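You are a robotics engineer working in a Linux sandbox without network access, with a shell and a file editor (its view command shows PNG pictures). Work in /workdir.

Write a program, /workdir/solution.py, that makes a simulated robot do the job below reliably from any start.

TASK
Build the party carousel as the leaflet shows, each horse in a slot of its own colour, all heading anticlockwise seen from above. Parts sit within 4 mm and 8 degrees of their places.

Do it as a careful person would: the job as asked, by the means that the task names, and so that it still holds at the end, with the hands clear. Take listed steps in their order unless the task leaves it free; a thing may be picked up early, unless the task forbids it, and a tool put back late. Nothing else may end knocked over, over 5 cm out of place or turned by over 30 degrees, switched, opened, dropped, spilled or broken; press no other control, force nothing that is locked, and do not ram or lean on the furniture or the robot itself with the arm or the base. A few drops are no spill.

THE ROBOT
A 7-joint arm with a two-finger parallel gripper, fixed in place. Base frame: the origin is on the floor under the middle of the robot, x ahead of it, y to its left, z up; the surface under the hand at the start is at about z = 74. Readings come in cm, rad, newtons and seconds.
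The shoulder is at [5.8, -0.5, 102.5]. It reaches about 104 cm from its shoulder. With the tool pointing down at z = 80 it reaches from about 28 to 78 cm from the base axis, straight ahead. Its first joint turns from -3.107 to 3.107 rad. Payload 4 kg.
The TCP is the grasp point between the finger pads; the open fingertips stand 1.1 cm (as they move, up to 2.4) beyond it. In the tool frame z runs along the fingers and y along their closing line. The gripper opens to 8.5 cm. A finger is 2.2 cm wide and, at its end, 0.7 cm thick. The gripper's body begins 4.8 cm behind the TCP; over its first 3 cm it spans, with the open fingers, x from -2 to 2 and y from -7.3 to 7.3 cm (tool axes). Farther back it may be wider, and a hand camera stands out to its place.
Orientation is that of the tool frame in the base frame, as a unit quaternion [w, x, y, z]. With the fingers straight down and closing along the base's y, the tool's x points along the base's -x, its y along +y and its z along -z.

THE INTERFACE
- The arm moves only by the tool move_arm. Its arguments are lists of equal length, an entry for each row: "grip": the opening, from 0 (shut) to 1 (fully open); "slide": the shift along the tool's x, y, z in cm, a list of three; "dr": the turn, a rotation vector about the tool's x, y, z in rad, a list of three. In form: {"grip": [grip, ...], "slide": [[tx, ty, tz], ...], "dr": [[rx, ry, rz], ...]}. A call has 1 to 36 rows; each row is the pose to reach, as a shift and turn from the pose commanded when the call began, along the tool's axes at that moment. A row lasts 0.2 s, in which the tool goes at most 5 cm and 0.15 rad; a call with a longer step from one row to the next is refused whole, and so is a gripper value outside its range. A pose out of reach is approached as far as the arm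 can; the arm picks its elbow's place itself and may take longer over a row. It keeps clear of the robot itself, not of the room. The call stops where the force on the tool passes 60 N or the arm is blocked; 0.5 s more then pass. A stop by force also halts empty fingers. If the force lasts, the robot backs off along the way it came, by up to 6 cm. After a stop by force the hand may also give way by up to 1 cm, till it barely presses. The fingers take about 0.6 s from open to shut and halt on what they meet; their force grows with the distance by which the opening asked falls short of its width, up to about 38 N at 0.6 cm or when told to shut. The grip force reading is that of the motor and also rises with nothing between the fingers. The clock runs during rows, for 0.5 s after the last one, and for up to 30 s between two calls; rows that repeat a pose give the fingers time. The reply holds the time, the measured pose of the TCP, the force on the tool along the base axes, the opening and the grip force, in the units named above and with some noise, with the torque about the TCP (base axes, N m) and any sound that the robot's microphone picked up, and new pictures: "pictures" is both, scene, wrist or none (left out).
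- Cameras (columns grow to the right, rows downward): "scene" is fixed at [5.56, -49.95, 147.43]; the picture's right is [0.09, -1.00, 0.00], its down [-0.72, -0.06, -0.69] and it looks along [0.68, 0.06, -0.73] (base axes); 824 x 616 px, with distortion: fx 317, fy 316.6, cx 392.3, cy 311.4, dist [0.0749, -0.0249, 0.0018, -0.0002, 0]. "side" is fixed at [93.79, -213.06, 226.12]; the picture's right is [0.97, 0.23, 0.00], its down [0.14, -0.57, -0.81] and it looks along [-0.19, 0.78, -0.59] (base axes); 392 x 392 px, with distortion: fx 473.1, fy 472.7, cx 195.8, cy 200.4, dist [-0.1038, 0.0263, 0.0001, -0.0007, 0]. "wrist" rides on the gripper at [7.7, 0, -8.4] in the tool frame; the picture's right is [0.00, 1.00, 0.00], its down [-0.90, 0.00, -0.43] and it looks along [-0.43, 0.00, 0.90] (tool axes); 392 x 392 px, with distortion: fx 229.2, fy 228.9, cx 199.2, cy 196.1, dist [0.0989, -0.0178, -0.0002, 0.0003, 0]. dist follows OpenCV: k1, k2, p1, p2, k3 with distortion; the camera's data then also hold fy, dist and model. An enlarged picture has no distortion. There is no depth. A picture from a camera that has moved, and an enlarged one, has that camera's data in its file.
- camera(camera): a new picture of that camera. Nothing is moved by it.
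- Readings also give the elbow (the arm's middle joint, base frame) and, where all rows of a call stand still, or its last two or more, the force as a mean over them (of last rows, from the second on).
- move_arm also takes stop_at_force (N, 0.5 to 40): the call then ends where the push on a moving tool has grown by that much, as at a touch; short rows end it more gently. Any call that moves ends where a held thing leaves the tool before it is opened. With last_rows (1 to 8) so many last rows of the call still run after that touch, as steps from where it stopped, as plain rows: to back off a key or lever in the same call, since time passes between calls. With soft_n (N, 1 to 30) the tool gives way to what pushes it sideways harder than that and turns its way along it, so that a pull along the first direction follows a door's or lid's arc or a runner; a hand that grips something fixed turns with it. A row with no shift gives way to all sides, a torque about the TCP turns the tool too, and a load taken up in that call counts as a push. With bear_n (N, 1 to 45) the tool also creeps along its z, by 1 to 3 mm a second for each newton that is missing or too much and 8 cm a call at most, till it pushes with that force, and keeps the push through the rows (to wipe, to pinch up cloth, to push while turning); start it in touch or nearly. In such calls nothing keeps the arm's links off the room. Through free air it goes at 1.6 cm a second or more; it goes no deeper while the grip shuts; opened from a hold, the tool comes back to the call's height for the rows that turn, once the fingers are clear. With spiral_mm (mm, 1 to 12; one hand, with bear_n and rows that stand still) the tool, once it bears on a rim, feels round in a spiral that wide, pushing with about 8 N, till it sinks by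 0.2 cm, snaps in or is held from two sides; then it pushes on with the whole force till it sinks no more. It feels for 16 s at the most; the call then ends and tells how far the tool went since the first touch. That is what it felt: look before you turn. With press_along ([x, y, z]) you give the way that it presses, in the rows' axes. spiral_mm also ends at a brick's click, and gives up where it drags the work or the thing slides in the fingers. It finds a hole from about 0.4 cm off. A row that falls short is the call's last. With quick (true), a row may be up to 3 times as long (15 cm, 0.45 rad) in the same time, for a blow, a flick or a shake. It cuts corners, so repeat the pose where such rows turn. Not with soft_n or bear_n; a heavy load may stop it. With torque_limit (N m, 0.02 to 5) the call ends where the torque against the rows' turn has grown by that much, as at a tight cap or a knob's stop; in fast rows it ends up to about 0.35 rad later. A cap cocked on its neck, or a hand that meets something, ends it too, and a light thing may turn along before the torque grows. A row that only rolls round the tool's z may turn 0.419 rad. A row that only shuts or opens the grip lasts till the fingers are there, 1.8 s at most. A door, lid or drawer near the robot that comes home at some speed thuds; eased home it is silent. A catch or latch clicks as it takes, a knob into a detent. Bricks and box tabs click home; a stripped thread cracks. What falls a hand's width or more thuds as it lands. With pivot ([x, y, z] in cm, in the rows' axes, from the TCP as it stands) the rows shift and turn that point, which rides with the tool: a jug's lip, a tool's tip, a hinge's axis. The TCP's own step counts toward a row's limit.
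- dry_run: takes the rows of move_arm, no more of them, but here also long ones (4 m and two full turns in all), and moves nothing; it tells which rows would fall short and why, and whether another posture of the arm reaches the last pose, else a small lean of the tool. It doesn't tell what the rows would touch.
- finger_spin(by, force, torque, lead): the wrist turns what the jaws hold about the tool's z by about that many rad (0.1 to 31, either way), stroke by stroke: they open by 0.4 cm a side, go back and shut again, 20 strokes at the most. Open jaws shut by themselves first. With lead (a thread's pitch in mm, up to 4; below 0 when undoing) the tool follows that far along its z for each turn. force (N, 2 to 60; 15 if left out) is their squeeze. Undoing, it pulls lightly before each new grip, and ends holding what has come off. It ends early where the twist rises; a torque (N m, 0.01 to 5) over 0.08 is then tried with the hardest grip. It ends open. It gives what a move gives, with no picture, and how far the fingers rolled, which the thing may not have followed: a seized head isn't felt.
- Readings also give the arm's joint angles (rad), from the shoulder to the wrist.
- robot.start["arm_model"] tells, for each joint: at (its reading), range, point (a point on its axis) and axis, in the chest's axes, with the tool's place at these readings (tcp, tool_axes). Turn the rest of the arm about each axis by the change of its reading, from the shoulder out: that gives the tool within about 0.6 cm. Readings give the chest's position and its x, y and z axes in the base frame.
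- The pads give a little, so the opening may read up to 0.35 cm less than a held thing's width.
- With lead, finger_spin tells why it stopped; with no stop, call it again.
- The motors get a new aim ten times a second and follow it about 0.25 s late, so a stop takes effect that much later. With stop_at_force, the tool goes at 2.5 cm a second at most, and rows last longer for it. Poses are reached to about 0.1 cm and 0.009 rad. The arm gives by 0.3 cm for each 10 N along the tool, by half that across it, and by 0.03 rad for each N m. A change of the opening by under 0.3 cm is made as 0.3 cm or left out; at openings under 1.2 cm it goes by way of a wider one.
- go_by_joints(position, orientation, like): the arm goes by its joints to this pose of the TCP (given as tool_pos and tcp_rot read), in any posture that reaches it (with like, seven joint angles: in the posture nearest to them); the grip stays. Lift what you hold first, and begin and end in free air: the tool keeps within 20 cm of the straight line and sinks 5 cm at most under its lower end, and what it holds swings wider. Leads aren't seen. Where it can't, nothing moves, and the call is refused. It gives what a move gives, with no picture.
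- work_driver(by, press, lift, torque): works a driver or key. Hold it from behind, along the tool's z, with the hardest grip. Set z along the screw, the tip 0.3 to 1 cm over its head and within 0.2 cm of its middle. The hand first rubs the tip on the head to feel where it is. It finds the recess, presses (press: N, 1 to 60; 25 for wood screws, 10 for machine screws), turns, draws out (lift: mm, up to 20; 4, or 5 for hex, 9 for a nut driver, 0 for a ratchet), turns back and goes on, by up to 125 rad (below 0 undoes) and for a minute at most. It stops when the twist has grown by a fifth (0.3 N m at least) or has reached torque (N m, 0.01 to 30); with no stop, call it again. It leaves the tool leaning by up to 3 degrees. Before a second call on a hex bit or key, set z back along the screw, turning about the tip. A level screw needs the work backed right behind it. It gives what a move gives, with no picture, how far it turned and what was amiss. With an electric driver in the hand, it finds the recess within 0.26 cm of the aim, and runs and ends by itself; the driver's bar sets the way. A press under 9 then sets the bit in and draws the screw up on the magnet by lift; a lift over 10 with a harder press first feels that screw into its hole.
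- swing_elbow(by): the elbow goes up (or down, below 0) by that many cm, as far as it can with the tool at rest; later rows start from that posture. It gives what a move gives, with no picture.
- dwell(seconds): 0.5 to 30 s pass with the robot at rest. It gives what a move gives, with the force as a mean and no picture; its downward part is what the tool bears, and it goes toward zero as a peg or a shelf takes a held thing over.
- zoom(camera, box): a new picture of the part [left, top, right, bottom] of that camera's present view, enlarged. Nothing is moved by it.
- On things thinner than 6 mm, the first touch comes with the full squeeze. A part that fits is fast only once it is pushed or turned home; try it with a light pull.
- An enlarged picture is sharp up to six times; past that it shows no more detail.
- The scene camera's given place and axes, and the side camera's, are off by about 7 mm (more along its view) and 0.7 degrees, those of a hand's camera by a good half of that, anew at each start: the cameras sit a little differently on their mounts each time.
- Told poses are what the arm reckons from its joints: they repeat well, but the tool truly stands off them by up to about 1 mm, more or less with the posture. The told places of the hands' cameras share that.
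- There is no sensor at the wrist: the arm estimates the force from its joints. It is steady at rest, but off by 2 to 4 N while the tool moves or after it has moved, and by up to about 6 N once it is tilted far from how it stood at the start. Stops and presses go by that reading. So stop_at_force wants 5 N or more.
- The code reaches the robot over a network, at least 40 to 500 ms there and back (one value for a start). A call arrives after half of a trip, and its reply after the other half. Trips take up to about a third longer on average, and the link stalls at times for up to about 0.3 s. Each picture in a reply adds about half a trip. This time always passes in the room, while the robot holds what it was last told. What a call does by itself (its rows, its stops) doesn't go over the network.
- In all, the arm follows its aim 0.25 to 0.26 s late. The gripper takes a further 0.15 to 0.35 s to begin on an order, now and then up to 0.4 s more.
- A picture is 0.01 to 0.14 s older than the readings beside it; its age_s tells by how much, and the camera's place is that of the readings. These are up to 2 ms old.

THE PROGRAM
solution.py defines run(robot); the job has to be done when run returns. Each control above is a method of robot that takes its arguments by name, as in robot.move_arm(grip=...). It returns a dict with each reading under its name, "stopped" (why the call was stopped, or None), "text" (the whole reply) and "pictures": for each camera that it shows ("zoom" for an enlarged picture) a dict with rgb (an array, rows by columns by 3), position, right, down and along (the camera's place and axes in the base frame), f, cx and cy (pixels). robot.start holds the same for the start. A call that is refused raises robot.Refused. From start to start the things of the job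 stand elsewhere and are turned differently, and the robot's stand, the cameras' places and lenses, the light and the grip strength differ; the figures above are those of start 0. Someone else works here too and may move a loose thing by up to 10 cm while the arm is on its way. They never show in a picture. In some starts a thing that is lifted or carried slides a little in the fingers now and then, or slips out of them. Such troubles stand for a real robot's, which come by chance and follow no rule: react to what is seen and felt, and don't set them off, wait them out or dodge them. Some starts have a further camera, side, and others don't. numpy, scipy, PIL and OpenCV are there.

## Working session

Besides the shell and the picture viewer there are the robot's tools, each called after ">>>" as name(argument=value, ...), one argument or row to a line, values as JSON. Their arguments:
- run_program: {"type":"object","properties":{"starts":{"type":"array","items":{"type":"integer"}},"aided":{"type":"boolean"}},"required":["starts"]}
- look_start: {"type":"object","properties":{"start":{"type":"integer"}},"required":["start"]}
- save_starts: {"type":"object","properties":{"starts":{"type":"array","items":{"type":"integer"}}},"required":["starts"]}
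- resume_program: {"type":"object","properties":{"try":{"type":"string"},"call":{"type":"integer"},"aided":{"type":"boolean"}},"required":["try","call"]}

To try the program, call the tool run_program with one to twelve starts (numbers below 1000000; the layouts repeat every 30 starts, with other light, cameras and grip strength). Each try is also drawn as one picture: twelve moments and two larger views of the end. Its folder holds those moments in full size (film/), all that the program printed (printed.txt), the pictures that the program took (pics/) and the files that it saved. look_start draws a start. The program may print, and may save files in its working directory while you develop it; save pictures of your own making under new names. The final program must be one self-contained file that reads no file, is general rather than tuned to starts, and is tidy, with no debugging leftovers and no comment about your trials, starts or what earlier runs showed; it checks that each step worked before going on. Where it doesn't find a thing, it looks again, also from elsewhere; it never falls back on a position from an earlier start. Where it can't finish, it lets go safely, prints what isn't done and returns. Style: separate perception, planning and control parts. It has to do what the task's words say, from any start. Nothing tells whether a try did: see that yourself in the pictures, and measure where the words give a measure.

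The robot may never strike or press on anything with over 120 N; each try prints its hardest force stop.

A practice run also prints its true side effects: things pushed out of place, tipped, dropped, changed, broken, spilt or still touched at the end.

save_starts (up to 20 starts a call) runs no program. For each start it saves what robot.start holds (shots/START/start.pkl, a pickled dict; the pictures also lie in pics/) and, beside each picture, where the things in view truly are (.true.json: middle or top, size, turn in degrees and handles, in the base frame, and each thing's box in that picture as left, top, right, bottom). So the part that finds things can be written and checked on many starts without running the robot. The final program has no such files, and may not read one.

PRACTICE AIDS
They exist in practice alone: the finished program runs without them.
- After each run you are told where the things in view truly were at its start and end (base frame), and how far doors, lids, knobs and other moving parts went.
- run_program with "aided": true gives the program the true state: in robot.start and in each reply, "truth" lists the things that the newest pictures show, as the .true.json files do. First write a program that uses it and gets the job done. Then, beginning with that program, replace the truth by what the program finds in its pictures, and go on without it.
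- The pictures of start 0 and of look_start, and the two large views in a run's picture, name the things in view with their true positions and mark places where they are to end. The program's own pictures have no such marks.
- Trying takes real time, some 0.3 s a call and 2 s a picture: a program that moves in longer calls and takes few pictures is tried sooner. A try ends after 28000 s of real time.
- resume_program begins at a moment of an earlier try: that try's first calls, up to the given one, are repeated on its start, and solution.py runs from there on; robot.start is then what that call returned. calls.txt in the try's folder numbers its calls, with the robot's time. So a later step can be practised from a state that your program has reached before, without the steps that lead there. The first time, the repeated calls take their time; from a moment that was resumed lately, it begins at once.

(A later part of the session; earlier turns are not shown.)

View /workdir/tmp/a.png

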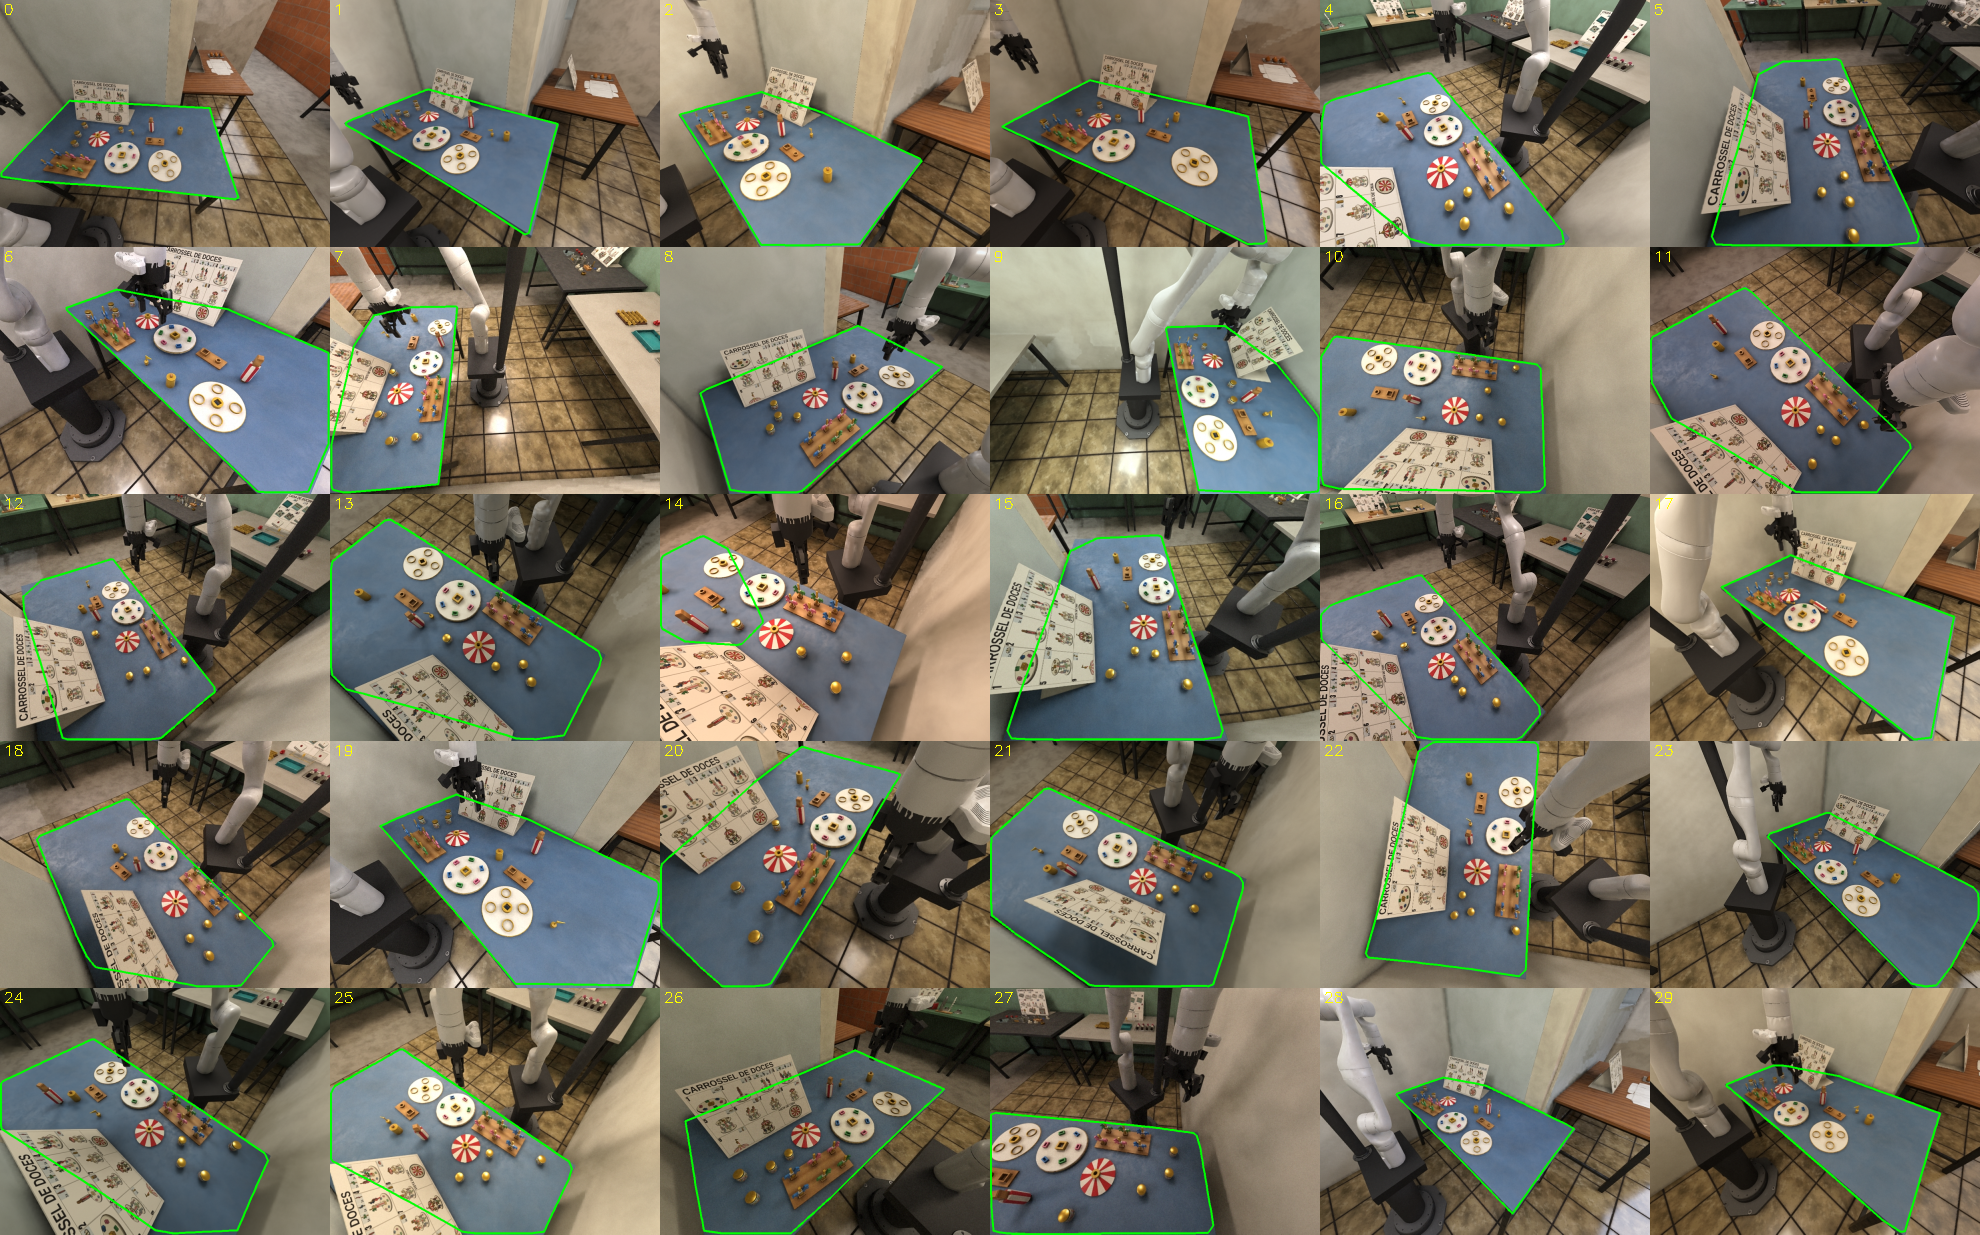

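```bash
cd /workdir; wc -l dev/*.py; cat dev/p0_head.py dev/p1_geometry.py dev/p2_shapes.py
```

```text
   15 dev/p0_head.py
  158 dev/p1_geometry.py
  157 dev/p2_shapes.py
  287 dev/p3_camera.py
  201 dev/p4_finding.py
   90 dev/p5_arm.py
  186 dev/p6_planner.py
  103 dev/p7_control.py
 1197 total
"""Builds the party carousel in the order of its leaflet.

Lengths are in cm, angles in rad, forces in N. A pose is a 4 x 4 matrix in the
robot's base frame unless its name says otherwise. The file has five parts:
geometry, the shapes of the parts, perception, planning, control and the job.
"""
import functools
import itertools
from collections import namedtuple

import cv2
import numpy as np
from scipy.spatial import ConvexHull, cKDTree
from scipy.spatial.transform import Rotation


# =============================================================================
# Geometry
# =============================================================================

UP = np.array([0.0, 0.0, 1.0])


def turn(vector):
    """The rotation matrix of a rotation vector."""
    return cv2.Rodrigues(np.asarray(vector, float))[0]


def turn_vector(rotation):
    return Rotation.from_matrix(rotation).as_rotvec()


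def frame(origin=(0, 0, 0), rotation=None, yaw=0.0):
    pose = np.eye(4)
    pose[:3, :3] = turn(UP * yaw) if rotation is None else rotation
    pose[:3, 3] = origin
    return pose


def inverse(pose):
    return frame(-pose[:3, :3].T @ pose[:3, 3], pose[:3, :3].T)


def apply(pose, points):
    return np.asarray(points, float) @ pose[:3, :3].T + pose[:3, 3]


def shifted(pose, shift):
    return frame(pose[:3, 3] + shift, pose[:3, :3])


def nudged(pose, twist, about):
    """The pose turned by twist[3:] about a point and shifted by twist[:3]."""
    rotation = turn(twist[3:])
    return frame(about + twist[:3] - rotation @ about, rotation) @ pose


def unit(vector):
    vector = np.asarray(vector, float)
    return vector / np.maximum(np.linalg.norm(vector, axis=-1, keepdims=True), 1e-12)


def wrap(angle, period=2 * np.pi):
    return (angle + period / 2) % period - period / 2


def yaw_of(pose):
    return np.arctan2(pose[1, 0], pose[0, 0])


def lean_of(pose):
    """The angle between the pose's z axis and the vertical."""
    return np.arccos(np.clip(pose[2, 2], -1, 1))


def gap(first, second):
    """The distance and the angle between two poses."""
    return (np.linalg.norm(first[:3, 3] - second[:3, 3]),
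            np.linalg.norm(turn_vector(first[:3, :3].T @ second[:3, :3])))


class Mesh:
    """Coloured triangles, with the edges that can show in a picture."""

    def __init__(self, *solids):
        triangles = np.concatenate([solid[0] for solid in solids])
        colours = np.concatenate([solid[1] for solid in solids])
        normals = np.cross(triangles[:, 1] - triangles[:, 0], triangles[:, 2] - triangles[:, 0])
        solid = np.linalg.norm(normals, axis=1) > 1e-7
        self.triangles, self.colours, self.normals = triangles[solid], colours[solid], unit(normals[solid])
        corners = self.triangles.reshape(-1, 3)
        self.centre = (corners.min(0) + corners.max(0)) / 2
        self.radius = np.linalg.norm(corners - self.centre, axis=1).max()
        ids = np.unique(corners.round(5) + 0.0, axis=0, return_inverse=True)[1].reshape(-1, 3)
        users = {}
        for face, corner in itertools.product(range(len(ids)), range(3)):
            key = frozenset((ids[face, corner], ids[face, (corner + 1) % 3]))
            users.setdefault(key, []).append((face, corner))
        face, corner, other = np.array([(*used[0], used[-1][0]) for used in users.values()]).T
        self.edges = np.stack([self.triangles[face, corner], self.triangles[face, (corner + 1) % 3]], 1)
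        self.sides = np.c_[face, other]
        self.sharp = ((face == other) | (self.colours[face] != self.colours[other])
                      | ((self.normals[face] * self.normals[other]).sum(1) < 0.85))

    def skin(self, spacing):
        """Points all over the surface, about that far apart."""
        points = []
        for corners in self.triangles:
            apex, *foot = np.roll(corners, -np.linalg.norm(corners - np.roll(corners, 1, 0), axis=1).argmin() - 1, 0)
            for share in np.linspace(0, 1, int(np.linalg.norm(foot - apex, axis=1).max() / spacing) + 2):
                first, last = apex + share * (foot - apex)
                points.append(np.linspace(first, last, int(np.linalg.norm(last - first) / spacing) + 2))
        points = np.concatenate(points)
        return points[np.unique(np.rint(points / spacing * 1.6), axis=0, return_index=True)[1]]


def circle(radius, z, count=32):
    angles = np.arange(count) * 2 * np.pi / count
    return np.c_[radius * np.cos(angles), radius * np.sin(angles), np.full(count, float(z))]


def oblong(half_x, half_y, z, count=4):
    """A rectangle's rim: its corners, or as many points as a circle that it is joined to."""
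    if count == 4:
        rim = np.array([[1, -1], [1, 1], [-1, 1], [-1, -1]], float)
    else:
        rim = circle(1, 0, count)[:, :2]
        rim /= np.abs(rim).max(1, keepdims=True)
    return np.c_[rim * [half_x, half_y], np.full(count, float(z))]


def loft(rings, colour):
    """The skin over rings listed up the outside. colour is broadcast to (bands, points of a ring)."""
    low, high = np.array(rings[:-1]), np.array(rings[1:])
    low_next, high_next = np.roll(low, -1, 1), np.roll(high, -1, 1)
    triangles = np.concatenate([np.stack([low, low_next, high_next], 2), np.stack([low, high_next, high], 2)])
    return triangles.reshape(-1, 3, 3), np.tile(np.broadcast_to(colour, low.shape[:2]).ravel(), 2)


def lathe(profile, colour, count=32):
    return loft([circle(radius, z, count) for radius, z in profile], colour)


def stack(profile, colour):
    return loft([oblong(*section) for section in profile], colour)


def block(half_x, half_y, low, high, colour):
    return stack([(0, 0, low), (half_x, half_y, low), (half_x, half_y, high), (0, 0, high)], colour)


def plate(outline, half_thickness, colour):
    """An outline, anticlockwise in (x, z), given thickness along y."""
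    outline = np.array(outline, float)
    left, ears = list(range(len(outline))), []
    while len(left) > 2:
        for k in range(len(left)):
            ear = [left[k - 2], left[k - 1], left[k]]
            (ax, az), (bx, bz) = outline[ear[1:]] - outline[ear[0]]
            corners = outline[ear].astype(np.float32)
            if ax * bz > az * bx and all(cv2.pointPolygonTest(corners, outline[i].tolist(), False) < 0
                                         for i in left if i not in ear):
                break
        ears.append(ear)
        left.remove(ear[1])
    front, back = (np.insert(outline, 1, y, 1) for y in (-half_thickness, half_thickness))
    triangles = np.concatenate([front[ears], back[ears][:, ::-1], loft([back, front], colour)[0]])
    return triangles, np.full(len(triangles), colour)


def placed(solid, pose):
    return apply(pose, solid[0]), solid[1]



# =============================================================================
# Shapes: the parts, the fixtures and the hand
# =============================================================================

TABLE_TOP = 74.0
TABLE, CREAM, GOLD, WOOD, RED, PINK, GREEN, BLUE, DARK, MOTLEY, ANY = range(11)
QUARTER = np.pi / 2

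# Where the fingers may take a part: its width there, the stretch of its axis, the directions of
# closing (None where it is round) and how much less this hold is liked.
Hold = namedtuple("Hold", "width low high closings cost")

# Where a part goes on another: its pose there, into how many equal turns a full one divides
# (0 where it is round) and how deep it goes in.
Seat = namedtuple("Seat", "pose turns depth")


class Kind:
    """A sort of thing. Its frame stands in the middle of its foot.

    turns: how often it looks the same in a full turn, 0 if always. core: the height and radius of
    a level disc inside it. grain: the size of its coarse features. lying: its other ways to rest.
    """

    def __init__(self, name, solids, turns, core, grain, holds=(), lying=()):
        self.name, self.mesh, self.turns = name, Mesh(*solids), turns
        self.core, self.grain, self.holds = core, grain, holds
        self.skin = self.mesh.skin(max(0.3, grain / 2))
        self.rests = [np.eye(4)]
        for rotation in lying:
            offset = rotation @ UP * core[0]
            self.rests.append(frame((-offset[0], -offset[1], -(self.skin @ rotation[2]).min()), rotation))


def on_side(roll=0.0, droop=0.0):
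    """A thing laid down with its top toward x, rolled about its own axis."""
    return turn([0, QUARTER + droop, 0]) @ turn(UP * roll)


def stripes(count):
    return np.where(np.arange(4 * count) // 4 % 2, CREAM, RED)


def socket(outer, inner, low, high, colour):
    (outer_x, outer_y), (inner_x, inner_y) = outer, inner
    return stack([(outer_x, outer_y, low), (outer_x, outer_y, high), (inner_x + 0.115, inner_y + 0.115, high),
                  (inner_x, inner_y, high - 0.2), (inner_x, inner_y, low)], colour)


SLOTS = [Seat(frame(yaw=k * np.pi / 3) @ frame((7.4, 0, 1.8), yaw=QUARTER), 1, 1.2) for k in range(6)]
SLOT_COLOURS = [PINK, BLUE, GREEN] * 2
RINGS = [Seat(frame(yaw=(k + 0.5) * QUARTER) @ frame((6.4, 0, 0.5)), 0, 0.7) for k in range(4)]
STALLS = [Seat(frame((x, y, 1.0)), 2, 1.4) for x in (-9, 0, 9) for y in (-3.2, 3.2)]
COLUMN_SEAT = Seat(frame((0, 0, 1.9)), 4, 1.6)
DECK_SEAT = Seat(frame((0, 0, 9.95)), 4, 4.05)
POST_SEAT = Seat(frame((0, 0, 11.85)), 4, 2.15)
CANOPY_SEAT = Seat(frame((0, 0, 5.5)), 0, 1.4)
FLAG_SEAT = Seat(frame((0, 0, 3.2)), 0, 1.2)

BASE = Kind("base", [
    lathe([(10.52, 1.0), (10.52, 1.2), (10.5, 1.57), (10.33, 1.8), (0, 1.8)], [[GOLD]] + 3 * [[CREAM]], 96),
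    socket((1.84, 1.84), (1.04, 1.04), 1.8, 3.5, GOLD),
    *[placed(socket((1.243, 0.835), (0.74, 0.335), 0, 1.19, colour), slot.pose)
      for slot, colour in zip(SLOTS, SLOT_COLOURS)]], 2, (1.7, 9.5), 0.7)

DECK = Kind("deck", [
    loft([circle(0, 0, 96), circle(9.85, 0, 96), circle(9.85, 0.5, 96), circle(9.72, 0.5, 96), circle(2, 0.5, 96),
          circle(2, 1.9, 96), oblong(1.04, 1.04, 1.9, 96), oblong(1.04, 1.04, 0, 96)],
         [[CREAM], [GOLD], [GOLD], [CREAM], [GOLD], [GOLD], [GOLD]]),
    *[placed(lathe([(2.1, 0), (2.1, 0.7), (1.88, 0.7), (1.785, 0.54), (1.785, 0)], GOLD), ring.pose)
      for ring in RINGS]], 4, (0.4, 9.0), 0.5, [Hold(4.0, 0.7, 1.9, None, 0)])

COLUMN = Kind("column", [
    block(1, 1, 0, 1.6, WOOD), lathe([(0, 1.6), (1.8, 1.6), (1.8, 9.95), (0, 9.95)], stripes(8)),
    stack([(1, 1, 9.95), (1, 1, 13.62), (0.8, 0.8, 14), (0, 0, 14)], WOOD)], 4, (6, 1.2), 0.4,
    [Hold(2.0, 10.6, 13.6, np.arange(4) * QUARTER, 0), Hold(3.6, 6.2, 9.9, None, 0.4)],
    [on_side(k * QUARTER / 3) for k in range(3)])

HORSE_OUTLINE = [
    (-2.95, 4.18), (-2.45, 3.86), (-2.32, 4.86), (-2.14, 4.98), (-2.13, 4.45), (-1.74, 3.85), (-1.75, 2.84),
    (-1.27, 2.84), (-1.13, 3.67), (-0.78, 4.02), (0.86, 4.02), (0.85, 2.92), (1.33, 2.93), (1.56, 4.02),
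    (2.26, 3.97), (2.44, 3.34), (2.86, 3.45), (2.75, 4.43), (1.83, 4.76), (2.12, 5.99), (2.71, 5.74), (2.96, 6.06),
    (2.35, 6.9), (1.95, 7.21), (1.72, 7.62), (1.36, 6.8), (0.57, 5.65), (-0.82, 5.65), (-2.35, 5.72), (-2.85, 5.2)]

HORSES = {colour: Kind(name + " horse", [
    plate(HORSE_OUTLINE, 0.3, colour), block(0.7, 0.3, 0, 1.78, GOLD), block(0.37, 0.3, 1.78, 4.03, GOLD),
    block(0.37, 0.3, 5.66, 9.22, GOLD), placed(block(0.72, 0.32, 4.83, 5.67, CREAM), frame((-0.14, 0, 0)))],
    1, (4.6, 0), 0.3, [Hold(0.74, 7.85, 9.2, [0, np.pi], 0), Hold(0.6, 7.3, 9.2, [QUARTER, -QUARTER], 0.8)],
    [on_side(QUARTER), on_side(-QUARTER)]) for colour, name in ((PINK, "pink"), (BLUE, "blue"), (GREEN, "green"))}

JAR = Kind("jar", [
    lathe([(0, 0), (1.56, 0), (1.69, 0.13), (1.69, 3.26), (1.7, 4.07), (1.55, 4.17), (0, 4.2)],
          3 * [[MOTLEY]] + 3 * [[GOLD]])], 0, (2.1, 1.1), 0.4, [Hold(3.39, 1.3, 4.1, None, 0)], [on_side()])

POST = Kind("post", [
    loft([circle(0, 2.4), oblong(1.04, 1.04, 2.4, 32), oblong(1.04, 1.04, 0, 32), circle(1.8, 0)], GOLD),
    lathe([(1.8, 0), (1.8, 5.4), (1.71, 5.5), (0.6, 5.5), (0.6, 6.68), (0.45, 6.9), (0, 6.9)],
          3 * [[GOLD]] + 3 * [[WOOD]])], 0, (2.8, 1.2), 0.4, [Hold(3.6, 2.2, 5.4, None, 0)], [on_side()])

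CANOPY = Kind("canopy", [
    lathe([(0, 0), (6.9, 0), (6.9, 0.58), (1.6, 2.93)], stripes(16), 64),
    lathe([(1.6, 2.93), (1.6, 4.39), (0.78, 4.39), (0.635, 4.17), (0.635, 3), (0, 3)], GOLD, 64)],
    8, (0.5, 6.0), 0.5, [Hold(3.2, 3.1, 4.39, None, 0)])

FLAG = Kind("flag", [
    lathe([(0, 0), (0.48, 0), (0.58, 0.2), (0.58, 1.19), (0.9, 1.19), (0.9, 2.6), (0.25, 2.6), (0.25, 6), (0, 6)], GOLD),
    plate([(0.2, 4.3), (2.71, 5.1), (0.2, 5.9)], 0.105, GOLD)], 1, (1.9, 0.3), 0.3, [Hold(1.8, 1.42, 2.6, None, 0)],
    [on_side(roll) for roll in (1.3, -1.3)])

RACK = Kind("rack", [block(13, 5.5, 0, 1, WOOD), *[
    placed(socket((1.17, 0.76), (0.76, 0.34), 0, 1.4, WOOD), stall.pose) for stall in STALLS]], 2, (0.9, 4.5), 0.9)

HOLDER = Kind("holder", [
    block(6.47, 2.97, 0, 0.78, WOOD), placed(socket((1.6, 1.6), (1.06, 1.06), 0.78, 2.2, WOOD), frame((-3.5, 0, 0))),
    placed(lathe([(1.2, 0.78), (1.2, 2), (0.72, 2), (0.72, 0.78)], WOOD), frame((3.5, 0, 0)))], 1, (0.7, 2.3), 0.5)

LEAFLET = Kind("leaflet", [
    plate([(-7.4, 0), (11.9, 0), (11.9, 0.2), (-7, 0.2), (7.7, 27.8), (7.5, 27.8)], 21.1, CREAM)], 1, (14, 0), 2.0)

WIDEST = 8.5


def fingertip(opening):
    """How far the fingertips stand beyond the TCP."""
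    return np.sqrt(5.68 ** 2 - (opening / 2 - 0.54) ** 2) - 3.2


def beads(start, end, radius):
    """A rod as a string of balls, each a row of x, y, z and radius."""
    count = int(np.linalg.norm(np.subtract(end, start)) / max(radius, 0.4)) + 2
    return np.c_[np.linspace(start, end, count), np.full(count, radius)]


def moved_beads(pose, balls):
    return np.c_[apply(pose, balls[:, :3]), balls[:, 3]]


@functools.cache
def hand_beads(opening):
    """The fingers, the gripper's body, the camera and the wrist, in the tool frame."""
    tip, pad = fingertip(opening), opening / 2
    knuckle = np.interp(opening, [0, 4, WIDEST], [5.5, 6.1, 6.3]), np.interp(opening, [0, WIDEST], [-6.3, -8.7])
    rods = [((-1.05, pad + y, tip - 0.05), (1.05, pad + y, tip - 0.05), 0.05) for y in (0.05, 0.65)]
    rods += [((x, pad + 0.36, tip - 0.36), (x, pad + 0.36, tip - 3.7), 0.36) for x in (-0.75, 0, 0.75)]
    for side in (-1, 1):
        rods += [((0.55 * side, pad + 0.65, tip - 1.6), (0.55 * side, pad + 0.9, tip - 3.5), 0.6),
                 ((0.6 * side, pad + 1.0, tip - 3.5), (0.6 * side, pad + 2.4, tip - 5.1), 0.8),
                 ((0.6 * side, pad + 2.5, tip - 5.1), (0.6 * side, *knuckle), 0.9),
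                 ((1.2 * side, pad + 0.8, tip - 4.5), (1.2 * side, 1.3, -7.7), 0.8)]
    rods += [((0, *knuckle), (0, 1.5, -8.3), 1.4), ((0, 2.2, -8.4), (0, 0, -8.4), 2.1),
             ((5, 2.5, -16), (5, 0, -16), 2.8)]
    half = np.concatenate([beads(*rod) for rod in rods])
    middle = [beads((0, 0, -12), (0, 0, -31), 4.6), beads((4, 0, -12), (8.4, 0, -10.4), 2.0),
              beads((-4.2, 0, -10), (-4.2, 0, -12), 2.5)]
    return np.concatenate([half, half * [1, -1, 1, 1], *middle])
```

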